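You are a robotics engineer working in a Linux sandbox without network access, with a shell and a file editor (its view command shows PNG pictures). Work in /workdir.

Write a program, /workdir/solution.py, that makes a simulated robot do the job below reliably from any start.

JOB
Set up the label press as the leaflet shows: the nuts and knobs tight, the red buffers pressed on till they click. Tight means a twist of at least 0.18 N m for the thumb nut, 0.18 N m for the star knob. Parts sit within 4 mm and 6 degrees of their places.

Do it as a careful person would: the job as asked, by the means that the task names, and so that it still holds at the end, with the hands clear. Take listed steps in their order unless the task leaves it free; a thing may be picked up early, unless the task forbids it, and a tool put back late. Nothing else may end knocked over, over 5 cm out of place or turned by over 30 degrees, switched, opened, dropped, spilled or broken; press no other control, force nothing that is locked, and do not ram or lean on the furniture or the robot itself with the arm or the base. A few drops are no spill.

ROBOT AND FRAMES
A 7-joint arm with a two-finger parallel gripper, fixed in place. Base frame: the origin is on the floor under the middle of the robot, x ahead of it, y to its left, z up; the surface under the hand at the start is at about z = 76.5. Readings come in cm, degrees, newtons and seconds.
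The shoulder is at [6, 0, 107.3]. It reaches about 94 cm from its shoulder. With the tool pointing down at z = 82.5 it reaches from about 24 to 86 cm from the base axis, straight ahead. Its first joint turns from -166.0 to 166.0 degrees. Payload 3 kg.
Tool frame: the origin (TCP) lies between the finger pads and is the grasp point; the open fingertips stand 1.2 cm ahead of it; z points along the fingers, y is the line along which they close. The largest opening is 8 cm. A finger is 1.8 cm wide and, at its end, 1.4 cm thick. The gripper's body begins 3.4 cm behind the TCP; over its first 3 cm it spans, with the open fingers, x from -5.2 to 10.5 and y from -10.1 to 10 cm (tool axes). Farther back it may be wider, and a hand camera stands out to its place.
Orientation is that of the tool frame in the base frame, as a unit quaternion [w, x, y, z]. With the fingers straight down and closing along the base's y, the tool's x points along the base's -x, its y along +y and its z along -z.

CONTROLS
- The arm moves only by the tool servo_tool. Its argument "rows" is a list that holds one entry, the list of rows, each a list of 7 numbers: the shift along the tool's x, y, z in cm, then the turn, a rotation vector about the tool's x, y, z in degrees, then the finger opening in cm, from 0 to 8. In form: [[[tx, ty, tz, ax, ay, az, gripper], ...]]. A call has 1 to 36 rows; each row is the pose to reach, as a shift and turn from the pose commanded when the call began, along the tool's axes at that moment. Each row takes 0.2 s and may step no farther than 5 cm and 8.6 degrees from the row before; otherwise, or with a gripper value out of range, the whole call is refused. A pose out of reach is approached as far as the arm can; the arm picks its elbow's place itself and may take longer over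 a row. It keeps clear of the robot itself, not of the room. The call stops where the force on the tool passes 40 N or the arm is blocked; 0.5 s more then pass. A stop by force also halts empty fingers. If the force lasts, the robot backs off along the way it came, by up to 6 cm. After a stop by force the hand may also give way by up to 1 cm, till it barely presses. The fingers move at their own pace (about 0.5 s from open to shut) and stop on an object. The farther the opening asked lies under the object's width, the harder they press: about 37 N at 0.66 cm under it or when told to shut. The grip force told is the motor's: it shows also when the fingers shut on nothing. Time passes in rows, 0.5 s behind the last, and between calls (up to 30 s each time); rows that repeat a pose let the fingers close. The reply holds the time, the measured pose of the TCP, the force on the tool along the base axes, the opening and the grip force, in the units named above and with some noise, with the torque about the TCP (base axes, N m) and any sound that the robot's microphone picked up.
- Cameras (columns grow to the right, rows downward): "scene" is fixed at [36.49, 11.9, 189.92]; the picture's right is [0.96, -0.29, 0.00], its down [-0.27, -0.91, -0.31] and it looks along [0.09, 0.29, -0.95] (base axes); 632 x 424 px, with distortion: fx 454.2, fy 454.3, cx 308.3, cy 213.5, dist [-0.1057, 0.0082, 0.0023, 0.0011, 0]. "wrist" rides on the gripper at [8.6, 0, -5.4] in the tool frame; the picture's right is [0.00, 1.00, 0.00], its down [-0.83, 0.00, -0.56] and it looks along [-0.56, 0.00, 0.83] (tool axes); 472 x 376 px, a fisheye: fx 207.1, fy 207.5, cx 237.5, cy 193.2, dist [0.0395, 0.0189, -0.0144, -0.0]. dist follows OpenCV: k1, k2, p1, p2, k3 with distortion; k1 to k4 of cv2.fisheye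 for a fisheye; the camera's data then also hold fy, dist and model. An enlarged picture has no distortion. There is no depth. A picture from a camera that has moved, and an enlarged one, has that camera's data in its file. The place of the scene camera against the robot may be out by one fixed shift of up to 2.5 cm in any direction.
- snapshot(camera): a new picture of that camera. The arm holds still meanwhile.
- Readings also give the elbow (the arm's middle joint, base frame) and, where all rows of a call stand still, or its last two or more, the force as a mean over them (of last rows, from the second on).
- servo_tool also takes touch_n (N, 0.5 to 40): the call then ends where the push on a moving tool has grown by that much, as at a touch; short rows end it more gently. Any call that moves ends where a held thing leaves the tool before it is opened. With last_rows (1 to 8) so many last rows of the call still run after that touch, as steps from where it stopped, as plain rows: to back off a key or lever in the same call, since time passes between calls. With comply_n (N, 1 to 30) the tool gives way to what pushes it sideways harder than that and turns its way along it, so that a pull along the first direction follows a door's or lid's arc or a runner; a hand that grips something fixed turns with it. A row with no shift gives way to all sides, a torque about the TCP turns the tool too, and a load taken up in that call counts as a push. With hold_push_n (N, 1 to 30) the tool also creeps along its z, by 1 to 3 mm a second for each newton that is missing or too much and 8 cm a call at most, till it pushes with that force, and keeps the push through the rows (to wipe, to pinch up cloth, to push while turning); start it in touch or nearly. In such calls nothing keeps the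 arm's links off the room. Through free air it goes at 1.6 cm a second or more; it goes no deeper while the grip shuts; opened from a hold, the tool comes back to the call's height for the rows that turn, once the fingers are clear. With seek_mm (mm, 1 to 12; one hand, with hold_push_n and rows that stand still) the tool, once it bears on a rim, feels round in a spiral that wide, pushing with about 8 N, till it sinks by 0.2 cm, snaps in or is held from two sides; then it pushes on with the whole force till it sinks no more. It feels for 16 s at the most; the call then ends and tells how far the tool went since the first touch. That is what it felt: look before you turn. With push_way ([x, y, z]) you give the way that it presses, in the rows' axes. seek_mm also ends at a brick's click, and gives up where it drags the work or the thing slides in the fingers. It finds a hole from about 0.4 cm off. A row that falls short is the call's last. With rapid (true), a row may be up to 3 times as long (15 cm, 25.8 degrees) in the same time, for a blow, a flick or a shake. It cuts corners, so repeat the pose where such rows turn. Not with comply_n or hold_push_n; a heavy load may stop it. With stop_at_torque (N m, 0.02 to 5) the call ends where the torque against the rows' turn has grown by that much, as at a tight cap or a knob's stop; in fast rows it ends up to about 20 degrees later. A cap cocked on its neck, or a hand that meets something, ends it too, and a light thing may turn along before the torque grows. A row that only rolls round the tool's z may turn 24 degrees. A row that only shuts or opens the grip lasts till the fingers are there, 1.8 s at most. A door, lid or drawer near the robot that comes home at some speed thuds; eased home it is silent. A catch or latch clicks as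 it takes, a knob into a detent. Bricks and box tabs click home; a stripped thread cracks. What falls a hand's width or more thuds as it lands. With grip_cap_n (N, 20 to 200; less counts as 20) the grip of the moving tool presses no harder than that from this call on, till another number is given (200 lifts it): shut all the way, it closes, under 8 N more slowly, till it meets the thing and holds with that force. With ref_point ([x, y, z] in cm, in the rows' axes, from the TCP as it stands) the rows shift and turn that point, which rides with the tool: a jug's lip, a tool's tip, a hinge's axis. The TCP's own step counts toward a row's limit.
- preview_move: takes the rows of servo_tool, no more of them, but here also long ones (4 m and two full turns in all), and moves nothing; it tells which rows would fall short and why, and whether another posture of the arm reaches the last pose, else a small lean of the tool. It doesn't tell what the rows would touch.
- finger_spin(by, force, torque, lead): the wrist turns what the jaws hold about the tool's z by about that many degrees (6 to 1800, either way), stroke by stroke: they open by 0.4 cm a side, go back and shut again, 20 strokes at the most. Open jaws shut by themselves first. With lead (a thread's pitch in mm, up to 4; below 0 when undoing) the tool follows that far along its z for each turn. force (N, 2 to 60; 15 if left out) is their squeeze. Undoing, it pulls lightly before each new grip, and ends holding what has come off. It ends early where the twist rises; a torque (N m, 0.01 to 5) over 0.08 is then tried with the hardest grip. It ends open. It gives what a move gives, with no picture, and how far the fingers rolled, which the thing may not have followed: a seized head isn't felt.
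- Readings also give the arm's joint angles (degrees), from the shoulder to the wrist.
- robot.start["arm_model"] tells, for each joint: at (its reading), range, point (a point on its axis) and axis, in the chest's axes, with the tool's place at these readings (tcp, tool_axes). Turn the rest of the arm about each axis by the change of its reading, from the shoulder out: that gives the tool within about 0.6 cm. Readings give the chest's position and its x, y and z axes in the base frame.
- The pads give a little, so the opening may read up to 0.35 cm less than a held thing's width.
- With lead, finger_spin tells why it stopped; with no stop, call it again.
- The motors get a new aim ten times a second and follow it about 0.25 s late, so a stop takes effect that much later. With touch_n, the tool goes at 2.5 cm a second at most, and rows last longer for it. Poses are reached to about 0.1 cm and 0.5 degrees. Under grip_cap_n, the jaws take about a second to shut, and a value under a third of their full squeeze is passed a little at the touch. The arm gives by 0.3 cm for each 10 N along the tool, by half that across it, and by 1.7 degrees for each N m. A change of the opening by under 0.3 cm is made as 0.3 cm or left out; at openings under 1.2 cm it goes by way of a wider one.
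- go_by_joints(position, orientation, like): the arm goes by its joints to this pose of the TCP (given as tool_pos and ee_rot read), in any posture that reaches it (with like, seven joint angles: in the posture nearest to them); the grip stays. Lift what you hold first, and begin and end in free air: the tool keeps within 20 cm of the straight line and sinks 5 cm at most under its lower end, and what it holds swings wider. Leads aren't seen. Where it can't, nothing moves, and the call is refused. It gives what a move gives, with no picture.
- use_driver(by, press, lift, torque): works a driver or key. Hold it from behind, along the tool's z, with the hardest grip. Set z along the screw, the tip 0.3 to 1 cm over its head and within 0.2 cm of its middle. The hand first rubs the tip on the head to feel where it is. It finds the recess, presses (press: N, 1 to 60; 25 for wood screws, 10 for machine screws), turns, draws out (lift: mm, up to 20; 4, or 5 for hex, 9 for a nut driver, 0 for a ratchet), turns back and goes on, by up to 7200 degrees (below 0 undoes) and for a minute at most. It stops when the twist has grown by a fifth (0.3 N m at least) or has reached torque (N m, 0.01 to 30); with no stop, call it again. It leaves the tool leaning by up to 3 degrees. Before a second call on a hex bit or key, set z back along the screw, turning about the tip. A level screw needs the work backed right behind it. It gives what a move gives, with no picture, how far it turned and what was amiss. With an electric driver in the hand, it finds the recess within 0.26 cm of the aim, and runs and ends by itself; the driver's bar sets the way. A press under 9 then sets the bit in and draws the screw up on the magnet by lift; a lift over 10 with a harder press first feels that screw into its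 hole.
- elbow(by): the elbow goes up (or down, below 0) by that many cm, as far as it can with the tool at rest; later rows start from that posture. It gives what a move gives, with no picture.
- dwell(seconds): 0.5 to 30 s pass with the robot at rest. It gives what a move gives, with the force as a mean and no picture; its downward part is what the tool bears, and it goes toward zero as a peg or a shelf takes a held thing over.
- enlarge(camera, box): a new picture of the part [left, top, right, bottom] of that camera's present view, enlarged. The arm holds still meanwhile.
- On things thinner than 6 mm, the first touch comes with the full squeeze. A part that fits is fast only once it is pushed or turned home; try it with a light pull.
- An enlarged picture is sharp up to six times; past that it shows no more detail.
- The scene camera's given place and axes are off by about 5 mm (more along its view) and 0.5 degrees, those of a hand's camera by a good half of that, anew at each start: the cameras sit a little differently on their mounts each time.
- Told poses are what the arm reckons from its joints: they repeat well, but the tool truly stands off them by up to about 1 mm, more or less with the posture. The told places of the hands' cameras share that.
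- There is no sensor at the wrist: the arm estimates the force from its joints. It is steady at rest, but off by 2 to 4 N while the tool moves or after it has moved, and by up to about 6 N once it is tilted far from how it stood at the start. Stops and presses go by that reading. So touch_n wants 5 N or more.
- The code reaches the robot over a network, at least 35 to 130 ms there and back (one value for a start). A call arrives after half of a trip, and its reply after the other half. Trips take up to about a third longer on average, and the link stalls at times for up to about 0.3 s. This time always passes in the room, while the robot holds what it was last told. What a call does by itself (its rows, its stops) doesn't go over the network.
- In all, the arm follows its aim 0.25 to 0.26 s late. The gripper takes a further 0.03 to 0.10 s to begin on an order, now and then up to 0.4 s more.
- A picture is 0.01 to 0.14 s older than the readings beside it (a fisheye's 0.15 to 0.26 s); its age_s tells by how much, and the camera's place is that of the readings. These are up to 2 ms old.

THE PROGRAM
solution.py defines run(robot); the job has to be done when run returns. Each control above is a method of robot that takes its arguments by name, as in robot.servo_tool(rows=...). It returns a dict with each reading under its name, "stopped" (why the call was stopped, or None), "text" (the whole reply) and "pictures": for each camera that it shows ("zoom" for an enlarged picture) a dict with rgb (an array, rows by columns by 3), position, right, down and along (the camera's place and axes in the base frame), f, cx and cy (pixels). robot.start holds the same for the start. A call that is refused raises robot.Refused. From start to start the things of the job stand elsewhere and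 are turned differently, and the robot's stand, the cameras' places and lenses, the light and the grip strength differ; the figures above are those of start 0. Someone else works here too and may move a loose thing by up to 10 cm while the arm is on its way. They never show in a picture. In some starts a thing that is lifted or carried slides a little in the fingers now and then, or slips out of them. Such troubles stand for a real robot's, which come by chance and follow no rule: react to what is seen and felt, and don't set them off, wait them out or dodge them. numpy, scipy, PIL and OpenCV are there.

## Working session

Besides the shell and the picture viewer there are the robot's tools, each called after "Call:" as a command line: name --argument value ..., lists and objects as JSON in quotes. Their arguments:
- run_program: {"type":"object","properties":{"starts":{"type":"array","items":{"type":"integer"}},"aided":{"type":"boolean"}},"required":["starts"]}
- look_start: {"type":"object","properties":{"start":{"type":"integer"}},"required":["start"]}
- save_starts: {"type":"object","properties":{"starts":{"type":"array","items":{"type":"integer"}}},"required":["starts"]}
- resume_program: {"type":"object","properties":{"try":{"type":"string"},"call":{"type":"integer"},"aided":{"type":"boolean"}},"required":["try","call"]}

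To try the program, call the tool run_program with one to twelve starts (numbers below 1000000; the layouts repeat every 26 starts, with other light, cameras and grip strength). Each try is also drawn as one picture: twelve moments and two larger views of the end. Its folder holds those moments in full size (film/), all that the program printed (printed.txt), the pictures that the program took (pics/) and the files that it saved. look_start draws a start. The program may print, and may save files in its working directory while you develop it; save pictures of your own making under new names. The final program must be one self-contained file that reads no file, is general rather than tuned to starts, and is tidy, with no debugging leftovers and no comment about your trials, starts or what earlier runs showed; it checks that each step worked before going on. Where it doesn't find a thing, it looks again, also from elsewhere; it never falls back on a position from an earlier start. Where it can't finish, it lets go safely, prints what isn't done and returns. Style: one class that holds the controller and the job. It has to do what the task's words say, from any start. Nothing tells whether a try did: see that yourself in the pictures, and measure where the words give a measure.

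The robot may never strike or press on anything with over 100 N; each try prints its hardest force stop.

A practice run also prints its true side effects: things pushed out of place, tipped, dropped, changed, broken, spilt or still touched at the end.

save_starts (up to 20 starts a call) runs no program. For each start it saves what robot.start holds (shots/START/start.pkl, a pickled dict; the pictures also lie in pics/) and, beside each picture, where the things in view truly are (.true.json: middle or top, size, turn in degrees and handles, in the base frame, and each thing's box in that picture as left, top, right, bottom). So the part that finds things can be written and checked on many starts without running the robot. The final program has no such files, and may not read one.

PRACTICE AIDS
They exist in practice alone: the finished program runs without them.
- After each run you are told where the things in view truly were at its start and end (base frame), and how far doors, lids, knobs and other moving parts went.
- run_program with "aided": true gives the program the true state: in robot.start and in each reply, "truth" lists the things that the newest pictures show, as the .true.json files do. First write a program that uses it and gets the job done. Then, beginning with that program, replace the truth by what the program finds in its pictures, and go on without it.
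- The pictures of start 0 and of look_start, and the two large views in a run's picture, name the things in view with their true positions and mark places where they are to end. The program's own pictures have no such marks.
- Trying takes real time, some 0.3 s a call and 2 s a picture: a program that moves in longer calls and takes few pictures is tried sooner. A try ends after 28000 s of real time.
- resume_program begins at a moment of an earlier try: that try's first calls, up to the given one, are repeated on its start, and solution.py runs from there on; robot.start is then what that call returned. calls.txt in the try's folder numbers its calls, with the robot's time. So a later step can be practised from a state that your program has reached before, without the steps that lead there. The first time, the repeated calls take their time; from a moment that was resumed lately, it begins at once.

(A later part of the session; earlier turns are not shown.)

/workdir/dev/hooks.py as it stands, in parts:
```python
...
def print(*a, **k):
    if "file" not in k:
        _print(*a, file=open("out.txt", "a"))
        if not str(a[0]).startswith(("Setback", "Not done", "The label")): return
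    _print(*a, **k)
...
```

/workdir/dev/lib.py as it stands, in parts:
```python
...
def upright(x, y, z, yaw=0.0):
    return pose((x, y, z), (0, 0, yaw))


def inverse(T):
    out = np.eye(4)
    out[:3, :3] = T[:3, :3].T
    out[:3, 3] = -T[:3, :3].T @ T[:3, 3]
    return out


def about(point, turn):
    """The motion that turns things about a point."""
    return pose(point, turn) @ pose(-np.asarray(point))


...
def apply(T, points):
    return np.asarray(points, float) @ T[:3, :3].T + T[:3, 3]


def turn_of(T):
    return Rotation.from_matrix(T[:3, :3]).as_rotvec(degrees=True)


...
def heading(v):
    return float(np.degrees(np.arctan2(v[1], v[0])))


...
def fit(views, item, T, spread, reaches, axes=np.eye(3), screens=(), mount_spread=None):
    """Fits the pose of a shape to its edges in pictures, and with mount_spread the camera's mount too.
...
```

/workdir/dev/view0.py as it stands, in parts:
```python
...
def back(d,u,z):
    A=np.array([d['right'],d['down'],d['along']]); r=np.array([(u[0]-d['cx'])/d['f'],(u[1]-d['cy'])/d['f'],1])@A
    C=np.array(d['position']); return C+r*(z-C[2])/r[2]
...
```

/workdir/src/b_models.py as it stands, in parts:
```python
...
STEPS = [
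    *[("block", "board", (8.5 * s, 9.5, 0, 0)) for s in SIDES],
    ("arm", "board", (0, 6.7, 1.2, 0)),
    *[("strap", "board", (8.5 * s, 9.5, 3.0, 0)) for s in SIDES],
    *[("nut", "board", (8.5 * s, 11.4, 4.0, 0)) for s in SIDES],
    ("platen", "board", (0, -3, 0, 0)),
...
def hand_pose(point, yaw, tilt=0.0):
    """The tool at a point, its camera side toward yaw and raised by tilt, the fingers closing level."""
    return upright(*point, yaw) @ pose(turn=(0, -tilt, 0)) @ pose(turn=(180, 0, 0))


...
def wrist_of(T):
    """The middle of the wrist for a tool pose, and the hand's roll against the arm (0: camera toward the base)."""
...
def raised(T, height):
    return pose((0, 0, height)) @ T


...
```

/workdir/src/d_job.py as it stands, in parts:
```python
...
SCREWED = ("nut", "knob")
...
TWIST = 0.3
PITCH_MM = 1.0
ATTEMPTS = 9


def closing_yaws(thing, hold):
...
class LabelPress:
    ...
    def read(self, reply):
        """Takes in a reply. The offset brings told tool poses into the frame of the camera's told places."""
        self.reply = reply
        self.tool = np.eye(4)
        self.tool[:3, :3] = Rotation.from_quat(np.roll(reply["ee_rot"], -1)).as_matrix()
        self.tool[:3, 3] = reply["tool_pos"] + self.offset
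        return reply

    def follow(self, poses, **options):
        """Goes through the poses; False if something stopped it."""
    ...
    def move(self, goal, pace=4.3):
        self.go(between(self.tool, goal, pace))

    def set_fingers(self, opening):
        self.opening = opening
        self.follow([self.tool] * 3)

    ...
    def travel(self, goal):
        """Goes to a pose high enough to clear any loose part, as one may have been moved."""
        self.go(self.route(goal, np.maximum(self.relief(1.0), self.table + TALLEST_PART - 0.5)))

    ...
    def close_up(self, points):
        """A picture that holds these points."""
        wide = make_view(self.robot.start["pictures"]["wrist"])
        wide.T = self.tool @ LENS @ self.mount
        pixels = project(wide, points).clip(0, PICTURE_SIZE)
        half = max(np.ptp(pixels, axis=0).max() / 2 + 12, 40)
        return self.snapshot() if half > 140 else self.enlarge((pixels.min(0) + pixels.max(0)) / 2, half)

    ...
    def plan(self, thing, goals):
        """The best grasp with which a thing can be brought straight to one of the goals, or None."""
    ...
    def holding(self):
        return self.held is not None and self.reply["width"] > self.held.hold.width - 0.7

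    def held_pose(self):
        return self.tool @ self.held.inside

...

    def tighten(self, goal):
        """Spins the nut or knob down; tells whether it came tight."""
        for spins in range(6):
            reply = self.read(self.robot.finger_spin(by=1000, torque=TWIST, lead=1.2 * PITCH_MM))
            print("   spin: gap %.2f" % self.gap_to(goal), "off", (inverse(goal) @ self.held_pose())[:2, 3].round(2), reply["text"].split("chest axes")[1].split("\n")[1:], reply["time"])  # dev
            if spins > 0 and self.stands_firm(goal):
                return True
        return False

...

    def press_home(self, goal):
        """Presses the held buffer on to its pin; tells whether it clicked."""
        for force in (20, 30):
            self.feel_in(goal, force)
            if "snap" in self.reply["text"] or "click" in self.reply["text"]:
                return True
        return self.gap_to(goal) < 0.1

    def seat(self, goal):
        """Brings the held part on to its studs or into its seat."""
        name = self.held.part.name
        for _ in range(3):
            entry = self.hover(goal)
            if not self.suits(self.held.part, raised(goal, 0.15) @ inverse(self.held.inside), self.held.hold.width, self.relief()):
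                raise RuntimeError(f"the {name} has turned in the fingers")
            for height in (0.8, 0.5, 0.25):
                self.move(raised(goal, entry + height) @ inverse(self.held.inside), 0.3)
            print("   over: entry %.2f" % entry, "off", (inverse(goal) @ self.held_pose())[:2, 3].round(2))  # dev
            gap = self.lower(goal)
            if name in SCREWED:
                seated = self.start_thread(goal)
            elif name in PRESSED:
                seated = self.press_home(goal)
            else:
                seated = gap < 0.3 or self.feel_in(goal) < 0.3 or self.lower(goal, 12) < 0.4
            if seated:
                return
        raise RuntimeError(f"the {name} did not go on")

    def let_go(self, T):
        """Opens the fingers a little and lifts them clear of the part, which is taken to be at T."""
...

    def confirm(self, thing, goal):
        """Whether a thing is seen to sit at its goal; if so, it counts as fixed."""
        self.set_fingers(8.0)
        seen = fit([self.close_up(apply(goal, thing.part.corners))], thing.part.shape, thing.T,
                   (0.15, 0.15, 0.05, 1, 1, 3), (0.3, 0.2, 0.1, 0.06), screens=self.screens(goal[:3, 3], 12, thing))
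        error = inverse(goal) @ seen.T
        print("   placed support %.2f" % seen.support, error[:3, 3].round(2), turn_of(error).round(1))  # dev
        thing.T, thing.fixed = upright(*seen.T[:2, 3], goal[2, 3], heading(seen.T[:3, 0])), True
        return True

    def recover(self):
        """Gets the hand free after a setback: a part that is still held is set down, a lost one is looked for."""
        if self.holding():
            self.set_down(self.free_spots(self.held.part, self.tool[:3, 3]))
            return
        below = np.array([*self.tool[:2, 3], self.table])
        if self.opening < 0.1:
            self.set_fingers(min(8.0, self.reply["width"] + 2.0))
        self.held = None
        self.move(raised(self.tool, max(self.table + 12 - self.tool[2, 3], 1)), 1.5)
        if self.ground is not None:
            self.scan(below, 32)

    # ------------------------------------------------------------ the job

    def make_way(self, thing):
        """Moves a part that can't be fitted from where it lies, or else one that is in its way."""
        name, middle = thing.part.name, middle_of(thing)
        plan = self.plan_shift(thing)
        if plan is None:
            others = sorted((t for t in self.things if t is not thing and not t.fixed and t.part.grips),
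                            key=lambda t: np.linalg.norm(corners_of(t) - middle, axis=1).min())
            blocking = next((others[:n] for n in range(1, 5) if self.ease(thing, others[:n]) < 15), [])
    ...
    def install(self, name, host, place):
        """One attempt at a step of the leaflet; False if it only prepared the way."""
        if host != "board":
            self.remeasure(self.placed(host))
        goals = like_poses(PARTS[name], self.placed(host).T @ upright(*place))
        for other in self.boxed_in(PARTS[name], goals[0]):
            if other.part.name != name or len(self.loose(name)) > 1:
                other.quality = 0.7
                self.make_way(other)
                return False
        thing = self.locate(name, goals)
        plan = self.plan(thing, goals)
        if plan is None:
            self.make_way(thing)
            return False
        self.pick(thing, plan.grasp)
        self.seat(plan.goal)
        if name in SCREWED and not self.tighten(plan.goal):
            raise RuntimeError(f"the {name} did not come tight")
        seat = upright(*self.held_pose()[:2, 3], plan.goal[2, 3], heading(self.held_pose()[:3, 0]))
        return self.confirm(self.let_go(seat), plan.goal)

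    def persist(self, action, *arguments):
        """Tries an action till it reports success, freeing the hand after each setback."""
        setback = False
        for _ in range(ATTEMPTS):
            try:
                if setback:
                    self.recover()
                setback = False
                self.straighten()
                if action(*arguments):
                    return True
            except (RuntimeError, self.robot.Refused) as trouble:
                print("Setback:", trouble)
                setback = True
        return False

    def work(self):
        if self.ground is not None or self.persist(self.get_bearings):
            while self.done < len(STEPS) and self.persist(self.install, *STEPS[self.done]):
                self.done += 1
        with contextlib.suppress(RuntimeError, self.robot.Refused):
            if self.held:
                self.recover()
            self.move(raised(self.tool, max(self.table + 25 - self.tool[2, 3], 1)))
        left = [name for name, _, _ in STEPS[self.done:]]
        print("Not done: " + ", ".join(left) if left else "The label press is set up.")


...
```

View /workdir/start0/pics/000_scene.png

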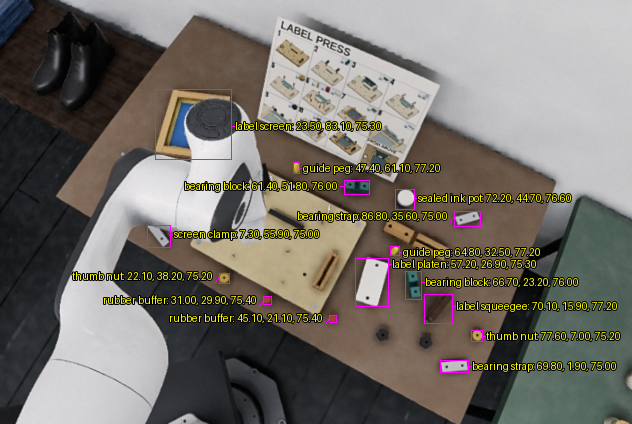

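```bash
cd /workdir; for s in 6 12 9 3 15 0; do echo == $s; grep -n "finger_spin" runs/016_start$s/log.txt | sed -e 's/tool_pos.*joint angles/J/' | cut -c1-330; done; grep -B3 -A4 "finger_spin" runs/016_start6/log.txt | tail -14 | cut -c1-700
```

```text
== 6
175:175 finger_spin {'by': 1000, 'torque': 0.3, 'lead': 1.2} -> time: 437.6 | J: [31.5, 32.7, 5.0, 112.7, -5.4, 33.5, 14.6] | fingers rolled: 1000.0 | strokes: 7
176:176 finger_spin {'by': 1000, 'torque': 0.3, 'lead': 1.2} -> time: 512.5 | J: [21.3, 34.0, 15.0, 112.7, -13.4, 33.5, -24.2] | fingers rolled: 902.0 | strokes: 9 | stopped: the twist at the wrist rose to the torque asked for
217:217 finger_spin {'by': 1000, 'torque': 0.3, 'lead': 1.2} -> time: 636.5 | J: [49.1, 32.2, 3.3, 111.7, -4.7, 36.8, 15.8] | fingers rolled: 1000.0 | strokes: 7
218:218 finger_spin {'by': 1000, 'torque': 0.3, 'lead': 1.2} -> time: 702.0 | J: [55.8, 32.4, -3.5, 111.8, 1.1, 36.4, 50.1] | fingers rolled: 805.0 | strokes: 8 | stopped: the twist at the wrist rose to the torque asked for
398:398 finger_spin {'by': 1000, 'torque': 0.3, 'lead': 1.2} -> time: 1093.2 | J: [81.6, 30.8, -39.2, 126.1, 34.9, 34.4, 118.9] | fingers rolled: 950.0 | strokes: 6
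399:399 finger_spin {'by': 1000, 'torque': 0.3, 'lead': 1.2} -> time: 1153.2 | J: [82.0, 31.7, -39.7, 125.4, 35.5, 35.5, 119.1] | fingers rolled: 900.0 | strokes: 6
== 12
142:142 finger_spin {'by': 1000, 'torque': 0.3, 'lead': 1.2} -> time: 369.3 | J: [55.4, 41.9, -20.5, 98.7, 20.3, 43.1, 119.4] | fingers rolled: 940.0 | strokes: 6
143:143 finger_spin {'by': 1000, 'torque': 0.3, 'lead': 1.2} -> time: 428.9 | J: [49.5, 40.8, -13.7, 99.0, 14.1, 41.7, 113.6] | fingers rolled: 890.0 | strokes: 6
184:184 finger_spin {'by': 1000, 'torque': 0.3, 'lead': 1.2} -> time: 558.4 | J: [59.2, 39.5, -8.2, 100.1, 9.1, 40.5, 116.0] | fingers rolled: 930.0 | strokes: 6
185:185 finger_spin {'by': 1000, 'torque': 0.3, 'lead': 1.2} -> time: 618.0 | J: [59.7, 39.8, -8.7, 100.3, 9.0, 39.9, 116.6] | fingers rolled: 900.0 | strokes: 6
373:373 finger_spin {'by': 1000, 'torque': 0.3, 'lead': 1.2} -> time: 1053.2 | J: [74.0, 35.0, -33.1, 115.8, 30.4, 37.9, 119.2] | fingers rolled: 950.0 | strokes: 6
374:374 finger_spin {'by': 1000, 'torque': 0.3, 'lead': 1.2} -> time: 1113.1 | J: [59.4, 31.3, -18.3, 116.5, 15.6, 35.1, 119.8] | fingers rolled: 890.0 | strokes: 6
482:482 finger_spin {'by': 1000, 'torque': 0.3, 'lead': 1.2} -> time: 1339.5 | J: [79.3, 33.9, -31.5, 116.8, 30.4, 36.4, 119.0] | stops so far: 1, the hardest at 40 N | fingers rolled: 950.0 | strokes: 6
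483:483 finger_spin {'by': 1000, 'torque': 0.3, 'lead': 1.2} -> time: 1399.6 | J: [80.4, 34.6, -32.7, 116.6, 31.9, 36.8, 118.7] | stops so far: 1, the hardest at 40 N | fingers rolled: 900.0 | strokes: 6
== 9
136:136 finger_spin {'by': 1000, 'torque': 0.3, 'lead': 1.2} -> time: 348.1 | J: [43.4, 32.3, 2.4, 112.4, -2.6, 36.6, 14.3] | fingers rolled: 1000.0 | strokes: 7
137:137 finger_spin {'by': 1000, 'torque': 0.3, 'lead': 1.2} -> time: 412.0 | J: [49.8, 32.6, -4.2, 112.5, 4.6, 35.9, 59.0] | fingers rolled: 806.0 | strokes: 8 | stopped: the twist at the wrist rose to the torque asked for
178:178 finger_spin {'by': 1000, 'torque': 0.3, 'lead': 1.2} -> time: 543.9 | J: [58.6, 35.3, 2.8, 107.4, -3.2, 37.3, 15.3] | fingers rolled: 1000.0 | strokes: 7
179:179 finger_spin {'by': 1000, 'torque': 0.3, 'lead': 1.2} -> time: 611.1 | J: [48.2, 36.4, 13.4, 107.3, -12.6, 37.6, -36.5] | fingers rolled: 880.0 | strokes: 8 | stopped: the twist at the wrist rose to the torque asked for
404:404 finger_spin {'by': 1000, 'torque': 0.3, 'lead': 1.2} -> time: 1137.1 | J: [76.9, 26.0, -24.6, 127.1, 21.7, 30.9, 118.8] | fingers rolled: 940.0 | strokes: 6
405:405 finger_spin {'by': 1000, 'torque': 0.3, 'lead': 1.2} -> time: 1198.0 | J: [77.5, 26.3, -25.2, 127.1, 23.4, 30.5, 118.4] | fingers rolled: 900.0 | strokes: 6
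466:466 finger_spin {'by': 1000, 'torque': 0.3, 'lead': 1.2} -> time: 1346.7 | J: [93.3, 30.3, -33.8, 124.2, 30.5, 33.4, 118.6] | fingers rolled: 950.0 | strokes: 6
467:467 finger_spin {'by': 1000, 'torque': 0.3, 'lead': 1.2} -> time: 1406.8 | J: [94.0, 31.1, -34.6, 123.5, 31.1, 34.6, 118.7] | fingers rolled: 900.0 | strokes: 6
== 3
141:141 finger_spin {'by': 1000, 'torque': 0.3, 'lead': 1.2} -> time: 375.6 | J: [67.6, 34.4, -22.4, 112.5, 21.6, 37.1, 118.5] | fingers rolled: 940.0 | strokes: 6
142:142 finger_spin {'by': 1000, 'torque': 0.3, 'lead': 1.2} -> time: 436.0 | J: [68.1, 34.5, -22.8, 112.9, 22.1, 36.3, 118.8] | fingers rolled: 900.0 | strokes: 6
198:198 finger_spin {'by': 1000, 'torque': 0.3, 'lead': 1.2} -> time: 589.0 | J: [81.7, 37.7, -21.9, 106.3, 21.1, 40.2, 118.9] | fingers rolled: 940.0 | strokes: 6
199:199 finger_spin {'by': 1000, 'torque': 0.3, 'lead': 1.2} -> time: 648.5 | J: [82.4, 37.6, -22.5, 107.1, 22.4, 39.0, 118.7] | fingers rolled: 900.0 | strokes: 6
405:405 finger_spin {'by': 1000, 'torque': 0.3, 'lead': 1.2} -> time: 1124.0 | J: [86.9, 28.7, -34.4, 126.6, 31.7, 32.4, 118.6] | fingers rolled: 950.0 | strokes: 6
406:406 finger_spin {'by': 1000, 'torque': 0.3, 'lead': 1.2} -> time: 1184.6 | J: [87.3, 28.9, -34.6, 126.9, 32.6, 31.9, 118.7] | fingers rolled: 900.0 | strokes: 6
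== 15
139:139 finger_spin {'by': 1000, 'torque': 0.3, 'lead': 1.2} -> time: 321.5 | J: [54.6, 33.3, -13.7, 112.8, 14.4, 35.2, 118.4] | fingers rolled: 940.0 | strokes: 6
140:140 finger_spin {'by': 1000, 'torque': 0.3, 'lead': 1.2} -> time: 380.9 | J: [50.6, 33.0, -9.7, 113.0, 9.6, 34.6, 104.9] | fingers rolled: 703.0 | strokes: 6
180:180 finger_spin {'by': 1000, 'torque': 0.3, 'lead': 1.2} -> time: 453.4 | J: [50.5, 33.3, -9.5, 111.9, 8.1, 36.6, -29.5] | fingers rolled: 169.0 | strokes: 5 | stopped: the twist at the wrist rose to the torque asked for
220:220 finger_spin {'by': 1000, 'torque': 0.3, 'lead': 1.2} -> time: 569.4 | J: [73.4, 35.5, -17.0, 109.6, 15.2, 37.4, 118.8] | fingers rolled: 940.0 | strokes: 6
221:221 finger_spin {'by': 1000, 'torque': 0.3, 'lead': 1.2} -> time: 631.4 | J: [72.8, 35.8, -16.5, 109.1, 15.6, 38.1, 118.6] | fingers rolled: 900.0 | strokes: 6
398:398 finger_spin {'by': 1000, 'torque': 0.3, 'lead': 1.2} -> time: 1007.8 | J: [74.2, 26.2, -26.8, 127.7, 22.2, 30.5, 119.6] | fingers rolled: 940.0 | strokes: 6
399:399 finger_spin {'by': 1000, 'torque': 0.3, 'lead': 1.2} -> time: 1070.0 | J: [75.6, 27.2, -28.3, 126.8, 24.4, 32.1, 118.7] | fingers rolled: 900.0 | strokes: 6
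== 0
176:176 finger_spin {'by': 1000, 'torque': 0.3, 'lead': 1.2} -> time: 423.4 | J: [68.0, 42.6, -24.9, 99.2, 24.3, 44.3, 118.5] | fingers rolled: 940.0 | strokes: 6
177:177 finger_spin {'by': 1000, 'torque': 0.3, 'lead': 1.2} -> time: 483.7 | J: [57.3, 40.1, -12.9, 100.3, 13.5, 41.6, 115.1] | fingers rolled: 890.0 | strokes: 6
218:218 finger_spin {'by': 1000, 'torque': 0.3, 'lead': 1.2} -> time: 610.0 | J: [67.1, 43.2, -8.2, 93.4, 8.2, 44.9, 116.9] | fingers rolled: 930.0 | strokes: 6
219:219 finger_spin {'by': 1000, 'torque': 0.3, 'lead': 1.2} -> time: 658.7 | J: [57.9, 42.9, 2.3, 94.0, -1.6, 43.1, 73.9] | stops so far: 1, the hardest at 40 N | stopped: the force on the tool passed its limit at 40 N (the readings are from after the stop); the commanded pose is now the measured one | fingers rolled: 645.0 | s
219 servo_tool {'rows': 3} -> time: 703.2 | tool_pos: [43.75, 48.77, 82.48] | ee_rot: [0.005, -0.017, 1.0, -0.01] | force: [-0.8, -1.2, -0.5] | mean force: [-0.77, -1.18, -0.57] | torque: [0.19, -0.16, -0.04] | width: 4.06 | grip_force: 0.0 | joint angles: [55.8, 32.4, -3.5, 111.8, 1.1, 36.4, 50.1] | joints allow a turn about the tool's z of: [100.0, -290.0]
220 servo_tool {'rows': 31} -> time: 710.0 | tool_pos: [43.83, 48.9, 82.51] | ee_rot: [0.0, 0.933, 0.359, 0.0] | force: [-0.2, 0.6, -0.2] | torque: [-0.17, 0.02, -0.15] | width: 4.06 | grip_force: 0.0 | joint angles: [15.8, 40.6, 38.3, 109.9, -36.6, 42.5, -146.7] | joints allow a turn about the tool's z of: [320.0, -70.0]
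221 servo_tool {'rows': 3} -> time: 711.4 | tool_pos: [43.87, 48.86, 82.51] | ee_rot: [0.001, 0.933, 0.36, -0.001] | force: [1.5, -1.1, -0.5] | mean force: [0.97, -0.67, -0.26] | torque: [-0.15, 0.06, -0.08] | width: 2.38 | grip_force: 25.1 | joint angles: [15.7, 40.5, 38.3, 109.9, -36.7, 42.5, -146.8] | joints allow a turn about the tool's z of: [320.0, -70.0]
222 servo_tool {'rows': 2} -> time: 712.3 | tool_pos: [43.9, 48.83, 82.49] | ee_rot: [0.001, 0.956, 0.295, -0.001] | force: [-0.6, -2.0, 1.4] | torque: [-0.12, -0.14, 0.14] | width: 2.46 | grip_force: 24.6 | joint angles: [16.9, 39.9, 37.0, 110.0, -35.4, 42.1, -139.7] | joints allow a turn about the tool's z of: [310.0, -80.0]
--
395 servo_tool {'rows': 32, 'hold_push_n': 6} -> time: 1031.5 | tool_pos: [47.4, 35.46, 82.72] | ee_rot: [0.002, 0.432, 0.902, 0.002] | force: [0.6, -3.3, 6.9] | torque: [-0.18, 0.19, -0.21] | width: 2.85 | grip_force: 25.0 | joint angles: [42.6, 23.1, -1.9, 128.3, 1.4, 28.3, 90.8] | joints allow a turn about the tool's z of: [70.0, -340.0]
396 servo_tool {'rows': 4} -> time: 1032.9 | tool_pos: [47.38, 35.45, 82.73] | ee_rot: [0.002, 0.432, 0.902, 0.002] | force: [3.3, -0.6, -1.9] | torque: [-0.13, 0.13, -0.22] | width: 2.85 | grip_force: 24.8 | joint angles: [42.6, 23.0, -1.9, 128.4, 1.4, 28.2, 90.9] | joints allow a turn about the tool's z of: [70.0, -340.0]
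397 servo_tool {'rows': 2} -> time: 1033.8 | tool_pos: [47.38, 35.45, 82.72] | ee_rot: [0.002, 0.432, 0.902, 0.003] | force: [2.5, -1.5, 2.2] | torque: [-0.14, 0.14, -0.21] | width: 2.85 | grip_force: 25.5 | joint angles: [42.6, 23.1, -1.9, 128.4, 1.4, 28.2, 90.9] | joints allow a turn about the tool's z of: [70.0, -340.0]
398 finger_spin {'by': 1000, 'torque': 0.3, 'lead': 1.2} -> time: 1093.2 | tool_pos: [47.44, 35.34, 82.49] | ee_rot: [0.001, 0.779, 0.627, -0.002] | force: [1.1, -0.3, 0.2] | mean force: [0.99, -0.26, 0.06] | torque: [-0.02, 0.28, -0.06] | width: 4.45 | grip_force: 0.2 | joint angles: [81.6, 30.8, -39.2, 126.1, 34.9, 34.4, 118.9] | fingers rolled: 950.0 | strokes: 6
399 finger_spin {'by': 1000, 'torque': 0.3, 'lead': 1.2} -> time: 1153.2 | tool_pos: [47.44, 35.38, 82.21] | ee_rot: [0.0, 0.782, 0.623, -0.007] | force: [0.5, 1.3, -1.3] | mean force: [-0.04, 1.46, -1.26] | torque: [-0.2, 0.04, 0.02] | width: 4.45 | grip_force: 0.1 | joint angles: [82.0, 31.7, -39.7, 125.4, 35.5, 35.5, 119.1] | fingers rolled: 900.0 | strokes: 6
400 servo_tool {'rows': 3} -> time: 1154.4 | tool_pos: [47.44, 35.38, 82.21] | ee_rot: [0.0, 0.782, 0.623, -0.007] | force: [0.5, 1.2, -1.3] | mean force: [0.47, 1.26, -1.3] | torque: [-0.19, 0.04, 0.02] | width: 4.13 | grip_force: 0.2 | joint angles: [82.0, 31.7, -39.7, 125.4, 35.5, 35.5, 119.1] | joints allow a turn about the tool's z of: [10.0, -360.0]
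401 servo_tool {'rows': 8} -> time: 1155.9 | tool_pos: [47.32, 35.56, 82.26] | ee_rot: [0.0, 0.886, 0.464, -0.003] | force: [-1.0, 0.2, -1.1] | torque: [0.0, -0.06, -0.02] | width: 4.13 | grip_force: 0.0 | joint angles: [114.2, 80.6, -80.6, 121.0, 86.6, 77.5, 119.1] | out of reach, approached as far as the arm can: row 4 (row 4: joint 7 at its end (1 is at the shoulder); short by 0.0 cm and 5.0 degrees) | joints allow a turn about the tool's z of: [0.0, -330.0]
402 servo_tool {'rows': 18} -> time: 1157.2 | tool_pos: [47.36, 35.53, 84.21] | ee_rot: [-0.001, 0.886, 0.464, -0.002] | force: [-0.5, 0.8, -1.6] | torque: [-0.05, 0.03, -0.15] | width: 4.13 | grip_force: 0.0 | joint angles: [115.3, 84.5, -84.7, 121.4, 87.9, 82.9, 119.0] | out of reach, approached as far as the arm can: row 3 (row 3: joint 7 at its end (1 is at the shoulder); short by 2.4 cm and 7.0 degrees) | joints allow a turn about the tool's z of: [0.0, -330.0]
403 servo_tool {'rows': 18} -> time: 1158.5 | tool_pos: [47.36, 35.53, 84.21] | ee_rot: [-0.001, 0.886, 0.464, -0.002] | force: [-0.6, 0.9, -1.5] | torque: [-0.06, 0.03, -0.15] | width: 4.13 | grip_force: 0.1 | joint angles: [115.3, 84.4, -84.7, 121.4, 87.9, 82.9, 119.0] | out of reach, approached as far as the arm can: row 3 (row 3: joint 7 at its end (1 is at the shoulder); short by 2.4 cm and 7.0 degrees) | joints allow a turn about the tool's z of: [0.0, -330.0]
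```

```bash
cd /workdir; for s in 6 12; do echo == $s; cat runs/016_start$s/probe.txt | cut -c1-170 | head -70; done
```

```text
== 6
nut 5 hand 19 [(-91.0, 80.5)] w 2.38 tq 0.14 F [0.5, -1.4, 0.7] None
nut 5 hand 2 [(-91.0, 80.5)] w 2.54 tq -0.06 F [1.4, -0.3, 0.0] None
nut 5 hand -14 [(-91.0, 80.5)] w 2.46 tq -0.2 F [-1.0, 0.8, 0.2] None
nut 5 hand -29 [(-91.0, 80.5)] w 2.42 tq 0.13 F [-0.8, 2.0, 2.0] None
nut 5 hand -46 [(-91.0, 80.5)] w 2.54 tq -0.06 F [-1.0, -1.8, 0.4] None
nut 5 hand -62 [(-91.0, 80.5)] w 2.42 tq -0.24 F [2.9, 4.8, 0.1] None
nut 6 hand 34 [(-68.0, 80.5)] w 2.46 tq 0.14 F [-0.6, -2.0, 1.4] None
nut 6 hand 18 [(-84.0, 80.5)] w 2.42 tq -0.12 F [0.9, -2.5, 0.3] None
nut 6 hand 2 [(-101.0, 80.5)] w 2.42 tq -0.12 F [0.2, -3.9, -0.9] None
nut 6 hand -14 [(-117.0, 80.5)] w 2.42 tq -0.05 F [-0.8, 0.4, -1.7] None
nut 6 hand -30 [(-134.0, 80.5)] w 2.42 tq 0.11 F [-0.9, 0.1, -0.2] None
nut 6 hand -46 [(-144.0, 80.5)] w 2.46 tq -0.01 F [0.3, 1.1, -1.9] None
== 12
nut 5 hand 3 [(3.0, 80.5)] w 2.52 tq -0.16 F [-0.8, 4.1, 1.1] None
nut 5 hand -13 [(-12.0, 80.5)] w 2.52 tq 0.07 F [-2.6, 1.2, 0.0] None
nut 5 hand -29 [(-12.0, 80.5)] w 2.38 tq -0.18 F [2.3, 4.0, -0.5] None
nut 5 hand -45 [(-22.0, 80.5)] w 2.35 tq 0.02 F [4.8, 5.6, 0.4] None
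nut 5 hand -61 [(-36.0, 80.5)] w 2.35 tq 0.27 F [2.9, 8.8, -0.4] None
nut 6 hand 18 [(-162.0, 80.5)] w 2.52 tq -0.06 F [1.2, -0.2, 0.3] None
nut 6 hand 2 [(-178.0, 80.5)] w 2.52 tq -0.03 F [0.7, 1.6, 0.6] None
nut 6 hand -15 [(176.0, 80.5)] w 2.45 tq 0.02 F [-0.4, -3.4, -0.4] None
nut 6 hand -30 [(172.0, 80.5)] w 2.35 tq -0.08 F [-1.6, -3.9, -1.3] None
nut 6 hand -46 [(158.0, 80.5)] w 2.35 tq 0.09 F [-1.0, -3.4, -2.1] None
knob 14 hand 23 [] w 2.99 tq -0.02 F [0.6, 0.7, -1.0] None
knob 14 hand 15 [] w 2.99 tq -0.02 F [1.5, 0.5, 0.2] None
knob 14 hand 7 [] w 2.99 tq 0.07 F [0.5, 3.0, 0.1] None
knob 14 hand -1 [] w 2.99 tq 0.12 F [-1.1, 1.9, -0.1] None
knob 14 hand -9 [] w 2.99 tq 0.01 F [-4.0, 0.4, -0.5] None
knob 14 hand -17 [] w 2.99 tq 0.27 F [-1.0, 2.0, -0.9] None
knob 14 hand -25 [] w 2.99 tq 0.23 F [-1.1, 3.5, -1.2] None
knob 14 hand -33 [] w 2.99 tq 0.27 F [-1.1, 5.5, -1.1] None
knob 14 hand -41 [] w 2.99 tq 0.54 F [1.3, 7.7, -0.7] None
knob 14 hand -49 [] w 2.99 tq 0.58 F [0.6, 8.8, -1.4] None
knob 14 hand -57 [] w 2.99 tq 0.67 F [0.1, 11.5, -1.5] None
knob 14 hand -65 [] w 2.99 tq 0.62 F [0.6, 9.9, -0.5] None
knob 14 hand -73 [] w 3.03 tq 0.49 F [1.3, 9.0, -0.1] None
knob 14 hand -81 [] w 2.99 tq 0.59 F [-0.5, 8.8, -0.8] None
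knob 14 hand -89 [] w 2.92 tq 0.63 F [2.0, 6.7, -0.6] None
stop_at_torque: rolled 1
knob 14 hand 31 [] w 2.86 tq 0.16 F [-0.1, 1.6, -1.7] stopped in row 2: the torque grew by the amount as
stop_at_torque: rolled -0
knob 14 hand 31 [] w 2.86 tq 0.17 F [0.2, 1.1, -1.7] stopped in row 2: the torque grew by the amount as
stop_at_torque: rolled -0
knob 14 hand 31 [] w 2.86 tq 0.04 F [1.1, 1.3, -1.0] stopped in row 2: the torque grew by the amount as
```

```bash
cd /workdir; grep -n "passed its limit" runs/016_start*/log.txt | cut -c1-60; echo; grep -B6 -A2 "^219 finger" runs/016_start0/log.txt | cut -c1-420; echo;  grep -B5 -A1 "passed its limit" runs/016_start12/log.txt | head -8 | cut -c1-420; echo; cut -c1-200 runs/016_start0/out.txt | grep -v "^chest\|^joints" | sed -n '1,200p' | grep -n -A14 "STEP [346] "
```

```text
runs/016_start0/log.txt:219:219 finger_spin {'by': 1000, 'to
runs/016_start12/log.txt:455:455 servo_tool {'rows': 3} -> t

213 servo_tool {'rows': 2} -> time: 540.3 | tool_pos: [40.3, 59.39, 82.74] | ee_rot: [0.0, 0.925, 0.38, -0.001] | force: [-0.6, -0.1, -0.8] | torque: [0.02, 0.21, 0.1] | width: 2.51 | grip_force: 36.9 | joint angles: [30.5, 48.9, 35.2, 92.5, -34.6, 49.9, -145.3] | joints allow a turn about the tool's z of: [310.0, -70.0]
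214 servo_tool {'rows': 9, 'touch_n': 7} -> time: 541.7 | tool_pos: [40.29, 59.4, 82.47] | ee_rot: [0.006, 0.925, 0.38, 0.0] | force: [-1.6, -0.2, 0.1] | torque: [0.09, 0.14, 0.17] | width: 2.36 | grip_force: 37.2 | joint angles: [31.1, 49.2, 34.8, 92.1, -34.9, 50.4, -145.0] | joints allow a turn about the tool's z of: [310.0, -70.0] | stopped in row 3: the force on the tool changed by as much as was asked; the comma
215 servo_tool {'rows': 32, 'hold_push_n': 6} -> time: 548.7 | tool_pos: [40.14, 59.4, 82.36] | ee_rot: [0.003, 0.268, 0.963, -0.002] | force: [-2.8, -3.4, 8.1] | torque: [0.33, 0.1, 0.08] | width: 2.36 | grip_force: 37.0 | joint angles: [68.9, 42.7, -10.0, 94.1, 9.2, 44.2, 85.9] | joints allow a turn about the tool's z of: [50.0, -330.0]
216 servo_tool {'rows': 4} -> time: 550.2 | tool_pos: [40.14, 59.4, 82.37] | ee_rot: [0.003, 0.268, 0.963, -0.002] | force: [0.8, 3.5, -2.8] | torque: [0.21, 0.09, 0.06] | width: 2.36 | grip_force: 37.2 | joint angles: [68.9, 42.6, -10.0, 94.3, 9.2, 44.0, 86.0] | joints allow a turn about the tool's z of: [50.0, -330.0]
217 servo_tool {'rows': 2} -> time: 551.2 | tool_pos: [40.14, 59.4, 82.36] | ee_rot: [0.003, 0.268, 0.963, -0.002] | force: [-0.6, 1.1, 3.0] | torque: [0.15, 0.11, 0.06] | width: 2.36 | grip_force: 37.2 | joint angles: [68.9, 42.6, -10.0, 94.3, 9.2, 44.0, 86.0] | joints allow a turn about the tool's z of: [50.0, -330.0]
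218 finger_spin {'by': 1000, 'torque': 0.3, 'lead': 1.2} -> time: 610.0 | tool_pos: [40.21, 59.33, 81.96] | ee_rot: [-0.002, 0.513, 0.858, -0.008] | force: [-1.5, -0.3, -1.1] | mean force: [-2.0, -0.6, -0.75] | torque: [-0.07, 0.1, 0.0] | width: 3.76 | grip_force: 0.0 | joint angles: [67.1, 43.2, -8.2, 93.4, 8.2, 44.9, 116.9] | fingers rolled: 930.0 | strokes: 6
219 finger_spin {'by': 1000, 'torque': 0.3, 'lead': 1.2} -> time: 658.7 | tool_pos: [40.31, 59.48, 81.79] | ee_rot: [-0.003, 0.114, 0.993, 0.002] | force: [-1.3, -1.9, -2.2] | mean force: [-0.31, -0.41, -4.13] | torque: [0.08, 0.07, 0.11] | width: 3.27 | grip_force: 0.0 | joint angles: [57.9, 42.9, 2.3, 94.0, -1.6, 43.1, 73.9] | stops so far: 1, the hardest at 40 N | stopped: the force on the tool passed its limit at
220 servo_tool {'rows': 3} -> time: 660.1 | tool_pos: [40.31, 59.48, 81.79] | ee_rot: [-0.003, 0.114, 0.993, 0.002] | force: [-1.3, -1.9, -2.1] | mean force: [-1.32, -1.88, -2.15] | torque: [0.06, 0.08, 0.11] | width: 3.95 | grip_force: 0.1 | joint angles: [57.9, 42.9, 2.3, 94.0, -1.7, 43.1, 73.9] | joints allow a turn about the tool's z of: [70.0, -310.0] | stops so far: 1, the hardest at 40 N
221 servo_tool {'rows': 34} -> time: 667.6 | tool_pos: [40.26, 59.4, 81.82] | ee_rot: [0.002, 0.906, 0.423, -0.002] | force: [-1.5, -1.8, -1.8] | torque: [0.05, 0.08, 0.09] | width: 3.95 | grip_force: 0.1 | joint angles: [24.5, 54.2, 43.6, 91.3, -44.2, 53.4, -146.1] | joints allow a turn about the tool's z of: [310.0, -70.0] | stops so far: 1, the hardest at 40 N

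450 servo_tool {'rows': 4} -> time: 1222.5 | tool_pos: [61.35, 13.13, 77.79] | ee_rot: [-0.001, 0.987, -0.161, 0.001] | force: [0.9, 0.8, -0.9] | torque: [-0.13, 0.06, -0.01] | width: 2.82 | grip_force: 35.0 | joint angles: [-24.9, 40.7, 36.2, 119.0, -43.5, 34.0, -119.3] | joints allow a turn about the tool's z of: [300.0, -100.0]
451 servo_tool {'rows': 15} -> time: 1226.2 | tool_pos: [45.91, 43.98, 83.98] | ee_rot: [0.001, 0.953, 0.303, 0.0] | force: [0.9, 0.2, -0.9] | torque: [0.01, 0.09, 0.08] | width: 2.82 | grip_force: 35.5 | joint angles: [-2.2, 43.2, 52.3, 114.5, -47.9, 46.9, -137.1] | joints allow a turn about the tool's z of: [320.0, -80.0]
452 enlarge {'camera': 'wrist', 'box': [194, 223, 286, 314]} -> 4.44 times; it has an f, cx and cy of its own
453 servo_tool {'rows': 3} -> time: 1227.7 | tool_pos: [46.06, 43.99, 83.42] | ee_rot: [-0.002, 0.955, 0.296, 0.007] | force: [0.5, -0.1, 0.0] | torque: [-0.1, 0.12, 0.08] | width: 2.82 | grip_force: 34.9 | joint angles: [-1.8, 43.4, 51.3, 114.7, -48.9, 45.5, -135.7] | joints allow a turn about the tool's z of: [320.0, -80.0]
454 servo_tool {'rows': 2} -> time: 1228.7 | tool_pos: [46.08, 43.99, 83.25] | ee_rot: [-0.002, 0.957, 0.292, 0.007] | force: [1.0, -0.1, -0.3] | torque: [-0.12, 0.13, 0.15] | width: 2.82 | grip_force: 35.0 | joint angles: [-1.6, 43.6, 51.0, 114.6, -49.0, 45.3, -135.1] | joints allow a turn about the tool's z of: [320.0, -80.0]
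455 servo_tool {'rows': 3} -> time: 1230.0 | tool_pos: [45.95, 43.99, 82.88] | ee_rot: [0.001, 0.957, 0.292, 0.007] | force: [-0.3, -1.5, -0.7] | torque: [-0.12, 0.29, -0.14] | width: 2.82 | grip_force: 34.6 | joint angles: [-1.1, 43.7, 50.5, 114.7, -49.5, 45.1, -134.6] | joints allow a turn about the tool's z of: [320.0, -80.0] | stops so far: 1, the hardest at 40 N | stopped in row 3: the force on the tool passed i
456 servo_tool {'rows': 15} -> time: 1233.7 | tool_pos: [31.29, 59.48, 77.3] | ee_rot: [0.0, 0.966, -0.257, 0.007] | force: [1.2, 0.8, -0.4] | torque: [-0.02, 0.0, 0.06] | width: 2.82 | grip_force: 34.4 | joint angles: [34.1, 50.7, 35.8, 100.9, -43.2, 42.9, -57.2] | joints allow a turn about the tool's z of: [230.0, -160.0] | stops so far: 1, the hardest at 40 N

38:STEP 3 strap t 189.7 call 99 cpu 33
39-  pick strap support 1.00 [0.04 0.08 0.01] tilt 0 roll 75 w 6.2 cost 0.7
40-   width 6.16 grip 37.3 F [-0.3, 0.7, 0.1] at [ 0.02 -0.    0.88]
41-   stopped: stopped in row 4: the held thing left the tool; the commanded pose is now the measured one 210.5
42-Setback: the strap slipped out of the fingers
43-   straightened [56.6, -6.8, 1.3, 120.8, 0.0, 65.8, 57.9] None
44:STEP 3 strap t 222.4 call 112 cpu 41
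45-  pick strap support 1.00 [-0.06  0.04 -0.04] tilt 0 roll 77 w 6.2 cost 0.7
46-   width 6.16 grip 37.0 F [-0.7, -0.4, 0.2] at [-0.05 -0.    0.85]
47-   in hand 0.92 [ 0.01 -0.   -0.04 -0.02 -0.38  0.05] | free 0.93 [ 0.11  0.   -0.11] [-0.1 -0.1  0. ] 
48-   over: entry 1.60 off [-0.03 -0.03]
49-   lowered: gap 0.04 off [ 0.07 -0.02] [-0.   0.  -0.3] F [0.0, -0.7, 0.6] 
50-   placed support 0.96 [ 0.04 -0.    0.09] [ 0.  -0.1 -0.3]
51:STEP 4 strap t 260.6 call 129 cpu 49
52-  shifting strap
53-  pick strap support 1.00 [-0.03 -0.02  0.05] tilt 35 roll 141 w 2.2 cost 6.7
54-   width 2.09 grip 37.0 F [-1.4, 0.6, -1.9] at [-0.75  0.    0.98]
55-   stopped: stopped in row 21: the held thing left the tool; the commanded pose is now the measured one 280.7
56-Setback: the strap slipped out of the fingers
57:STEP 4 strap t 285.9 call 141 cpu 53
58-  pick strap support 1.00 [-0.05  0.15 -0.03] tilt 0 roll -15 w 6.2 cost 0.7
59-   width 6.16 grip 36.5 F [-0.7, -0.8, -0.2] at [-0.06  0.    0.88]
60-   in hand 0.92 [ 0.02  0.   -0.04 -0.1  -0.55  0.07] | free 0.92 [ 0.15  0.   -0.13] [-0.2 -0.1  0. ] 
61-   over: entry 1.60 off [ 0.02 -0.02]
62-   lowered: gap 1.68 off [-0.02 -0.05] [-0.3 -0.4  0.1] F [-0.4, 0.5, -0.2] 
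63-   stopped: stopped in row 3: it sank and bears again, or is held from two sides; the commanded pose is now the measured one 318.0
64-   seek: gap 0.03 off [ 0.13 -0.  ] F [-0.6, -0.2, -1.0] []
65-   placed support 0.94 [0.04 0.02 0.08] [ 0.  -0.1  0. ]
66-STEP 5 nut t 322.5 call 159 cpu 56
67-  pick nut support 0.88 [-0.03  0.02 -0.  ] tilt 0 roll 159 w 2.55 cost 0.2
68-   width 2.36 grip 37.1 F [-0.6, -0.5, 0.5] at [-0.04 -0.    0.22]
69-   in hand 0.90 [-0.07  0.05  0.01  0.15  0.17 -0.  ] | free 0.87 [-0.19  0.04  0.08] [ 0.5 -0.3  0. ] 
70-   over: entry 0.60 off [0.05 0.04]
71-   lowered: gap 0.60 off [-0.04  0.09] [ 0.2 -0.2 -0.4] F [-3.9, 0.2, 0.3] 
--
78:STEP 6 nut t 514.2 call 201 cpu 65
79-  pick nut support 0.87 [ 0.03 -0.07 -0.  ] tilt 0 roll 158 w 2.55 cost 0.2
80-   width 2.51 grip 37.2 F [-0.3, -0.3, 0.5] at [-0.    0.    0.21]
81-   in hand 0.93 [-0.07  0.07  0.    0.11  0.08 -0.  ] | free 0.93 [-0.15  0.06  0.05] [ 0.3 -0.2  0. ] 
82-   over: entry 0.60 off [-0. -0.]
83-   lowered: gap 0.60 off [-0.   -0.01] [-0.5 -0.4 -0.1] F [-1.6, -0.2, 0.1] 
84-   rolled: gap 0.49 off [-0.04  0.06] F [-2.8, -3.4, 8.1]
85-   pulled: rise 0.01 F [0.8, 3.5, -2.8]
86-   spin: gap 0.09 off [-0.01 -0.06] ['fingers rolled: 930.0', 'strokes: 6'] 610.0
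87-   spin: gap -0.08 off [0.12 0.18] ['stops so far: 1, the hardest at 40 N', 'stopped: the force on the tool passed its limit at 40 N (the readings are from after the stop); the commanded pose is now t
88-   firm [2.51, 2.51, 2.51, 2.51, 2.51, 2.51, 2.51, 2.51, 2.51, 2.51, 2.51, 2.51, 2.51, 2.51, 2.51, 2.51, 2.51, 2.51, 2.51, 2.47, 2.36]
89-   miss [-0.4 -0.7 -0.4] [0. 0. 0.] [45.4, 40.2, 16.3, 94.2, -14.0, 46.4, 5.6] .3]
90-stops so far: 1, the hardest at 40 N
91-Setback: the arm did not get where it was sent
92:STEP 6 nut t 702.7 call 258 cpu 71
93-Setback: no loose nut was found
94:STEP 6 nut t 831.6 call 309 cpu 113
95-Setback: no loose nut was found
96:STEP 6 nut t 958.0 call 360 cpu 154
97-Setback: no loose nut was found
98:STEP 6 nut t 1084.0 call 411 cpu 194
99-Setback: no loose nut was found
100:STEP 6 nut t 1206.9 call 462 cpu 232
101-Setback: no loose nut was found
102:STEP 6 nut t 1332.2 call 513 cpu 271
103-Setback: no loose nut was found
104:STEP 6 nut t 1459.9 call 564 cpu 313
105-Setback: no loose nut was found
106:STEP 6 nut t 1583.7 call 615 cpu 352
107-Setback: no loose nut was found
108-Not done: nut, platen, buffer, buffer, peg, peg, screen, clamp, knob, knob, pot, squeegee
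```

```bash
cd /workdir; python3 - <<'EOF'
import re
p='src/d_job.py'; s=open(p).read()
a=s.index('    def tighten(self, goal):'); b=s.index('    def press_home(self, goal):')
s=s[:a]+s[b:]
new='''    # ------------------------------------------------------------ tightening

    def reach_round(self, thing, height):
        """Brings the open fingers round a nut or knob on its stud, with the wrist wound back."""
        T = hand_pose(thing.T[:3, 3] + height * Z, 0)
        T = about(T[:3, 3], (150 - wrist_of(T)[1]) * Z) @ T
        self.set_fingers(thing.part.size[0] + 1.6)
        if np.linalg.norm((self.tool - T)[:3, 3]) > 1:
            self.travel(raised(T, 3))
            self.move(raised(T, 1.5), 0.5)
        self.move(T, 0.5)

    def spin(self, thing):
        """Spins a nut or knob some way down its stud, and rolls the hand back from the end of its last joint."""
        self.reach_round(thing, SPIN_HEIGHT + SPIN / 3600 * PITCH_MM)
        self.read(self.robot.finger_spin(by=SPIN, torque=TWIST, lead=PITCH_MM))
        print("   spin: at", (self.tool - thing.T)[:3, 3].round(2), self.reply["joint angles"], self.reply["text"].split("chest axes")[1].split("\\n")[1:], self.reply["time"])  # dev
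        self.set_fingers(self.opening)
        self.follow([self.tool @ upright(0, 0, 0, -turn) for turn in range(0, int(self.reply["joint angles"][6]), 20)])

    def stands_firm(self, thing):
        """Turns a nut or knob on with the hardest grip; True once it stays and forces the fingers over a corner.

        That takes a twist of the squeeze times the length of a flat, which is more than the job asks for.
        """
        self.reach_round(thing, SPIN_HEIGHT)
        self.set_fingers(0.0)
        step = inverse(self.tool) @ about(thing.T[:3, 3], -7 * Z) @ self.tool
        widths, twists = [], []
        while len(widths) < 32 and self.follow([self.tool @ step] * 2):
            widths.append(self.reply["width"])
            twists.append(self.reply["torque"][2])
            if widths[-1] > min(widths) + 0.09 or min(twists[-2:]) > max(twists[0], 0) + 0.5:
                print("   firm", widths, twists, self.reply["force"], self.reply["grip_force"])  # dev
                return True
        print("   not firm", widths, twists, self.reply["force"])  # dev
        return False

    def tighten(self, thing):
        """Runs a started nut or knob down till it is tight, and looks whether it sits on its seat."""
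        self.spin(thing)
        for _ in range(3):
            self.spin(thing)
            if self.stands_firm(thing):
                self.set_fingers(thing.part.size[0] + 1.6)
                self.move(raised(self.tool, 3.5), 1.0)
                return self.sits_at(thing, thing.T, 0.25)
        raise RuntimeError(f"the {thing.part.name} did not come tight")

'''
s=s.replace('    # ------------------------------------------------------------ the job\n',new+'    # ------------------------------------------------------------ the job\n')
a=s.index('    def confirm(self, thing, goal):'); b=s.index('    def recover(self):')
s=s[:a]+'''    def sits_at(self, thing, goal, height):
        """Whether a thing is seen to sit level at its goal, or no more than that height over it."""
        part, screens = thing.part, self.screens(goal[:3, 3], 12, thing)
        self.set_fingers(8.0)
        view = self.close_up(np.vstack([apply(raised(goal, z), part.corners) for z in (0, height)]))
        tries = itertools.product(np.arange(0, height, 0.45), range(0, 72, 12) if part.period == 72 else [0])
        seen = max((fit([view], part.shape, upright(0, 0, z) @ thing.T @ upright(0, 0, 0, yaw), (0.15, 0.15, 0.1, 1, 1, 3),
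                        (0.3, 0.2, 0.1, 0.06), screens=screens) for z, yaw in tries), key=lambda f: f.support)
        error = inverse(goal) @ seen.T
        print("   placed support %.2f" % seen.support, error[:3, 3].round(2), turn_of(error).round(1))  # dev
        if seen.support < 0.5 or np.hypot(*error[:2, 3]) > 0.38 or error[2, 3] > height or error[2, 2] < 0.997:
            return False
        thing.T = upright(*seen.T[:2, 3], goal[2, 3], heading(seen.T[:3, 0]))
        return True

'''+s[b:]
a=s.index('        if name in SCREWED and not self.tighten(plan.goal):'); b=s.index('    def persist(self')
s=s[:a]+'''        thing = self.let_go(upright(*self.held_pose()[:2, 3], plan.goal[2, 3], heading(self.held_pose()[:3, 0])))
        thing.fixed = self.sits_at(thing, plan.goal, 0.85 if name in SCREWED else 0.3)
        if not thing.fixed:
            raise RuntimeError(f"the {name} does not sit in its place")
        return True

'''+s[b:]
s=s.replace('''            while self.done < len(STEPS) and self.persist(self.install, *STEPS[self.done]):
                self.done += 1
''','''            while self.done < len(STEPS) and self.persist(self.install, *STEPS[self.done]):
                if STEPS[self.done][0] in SCREWED and not self.persist(self.tighten, self.things[-1]):
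                    break
                self.done += 1
''')
s=s.replace('return self.held is not None and self.reply["width"] > self.held.hold.width - 0.7','return self.held is not None and self.opening == 0 and self.reply["width"] > self.held.hold.width - 0.7')
s=s.replace('PITCH_MM = 1.0\n','PITCH_MM = 1.0\nSPIN = 880\nSPIN_HEIGHT = 1.6\n')
s=s.replace('for height in (0.8, 0.5, 0.25):','for height in (0.9, 0.65, 0.4):')
open(p,'w').write(s)
EOF
grep -n "def let_go" -A10 src/d_job.py; grep -n "def spin" -A10 src/d_job.py
```

```text
634:    def let_go(self, T):
635-        """Opens the fingers a little and lifts them clear of the part, which is taken to be at T."""
636-        thing = Record(part=self.held.part, T=T, fixed=False, quality=0.6)
637-        self.set_fingers(min(8.0, self.held.hold.width + 1.0))
638-        self.held = None
639-        self.things.append(thing)
640-        self.move(raised(self.tool, max(corners_of(thing)[:, 2].max() + 3.5 - self.tool[2, 3], 2)), 1.0)
641-        return thing
642-
643-    def set_down(self, spots):
644-        """Sets the held part down on one of the spots."""
712:    def spin(self, thing):
713-        """Spins a nut or knob some way down its stud, and rolls the hand back from the end of its last joint."""
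714-        self.reach_round(thing, SPIN_HEIGHT + SPIN / 3600 * PITCH_MM)
715-        self.read(self.robot.finger_spin(by=SPIN, torque=TWIST, lead=PITCH_MM))
716-        print("   spin: at", (self.tool - thing.T)[:3, 3].round(2), self.reply["joint angles"], self.reply["text"].split("chest axes")[1].split("\n")[1:], self.reply["time"])  # dev
717-        self.set_fingers(self.opening)
718-        self.follow([self.tool @ upright(0, 0, 0, -turn) for turn in range(0, int(self.reply["joint angles"][6]), 20)])
719-
720-    def stands_firm(self, thing):
721-        """Turns a nut or knob on with the hardest grip; True once it stays and forces the fingers over a corner.
722-
```

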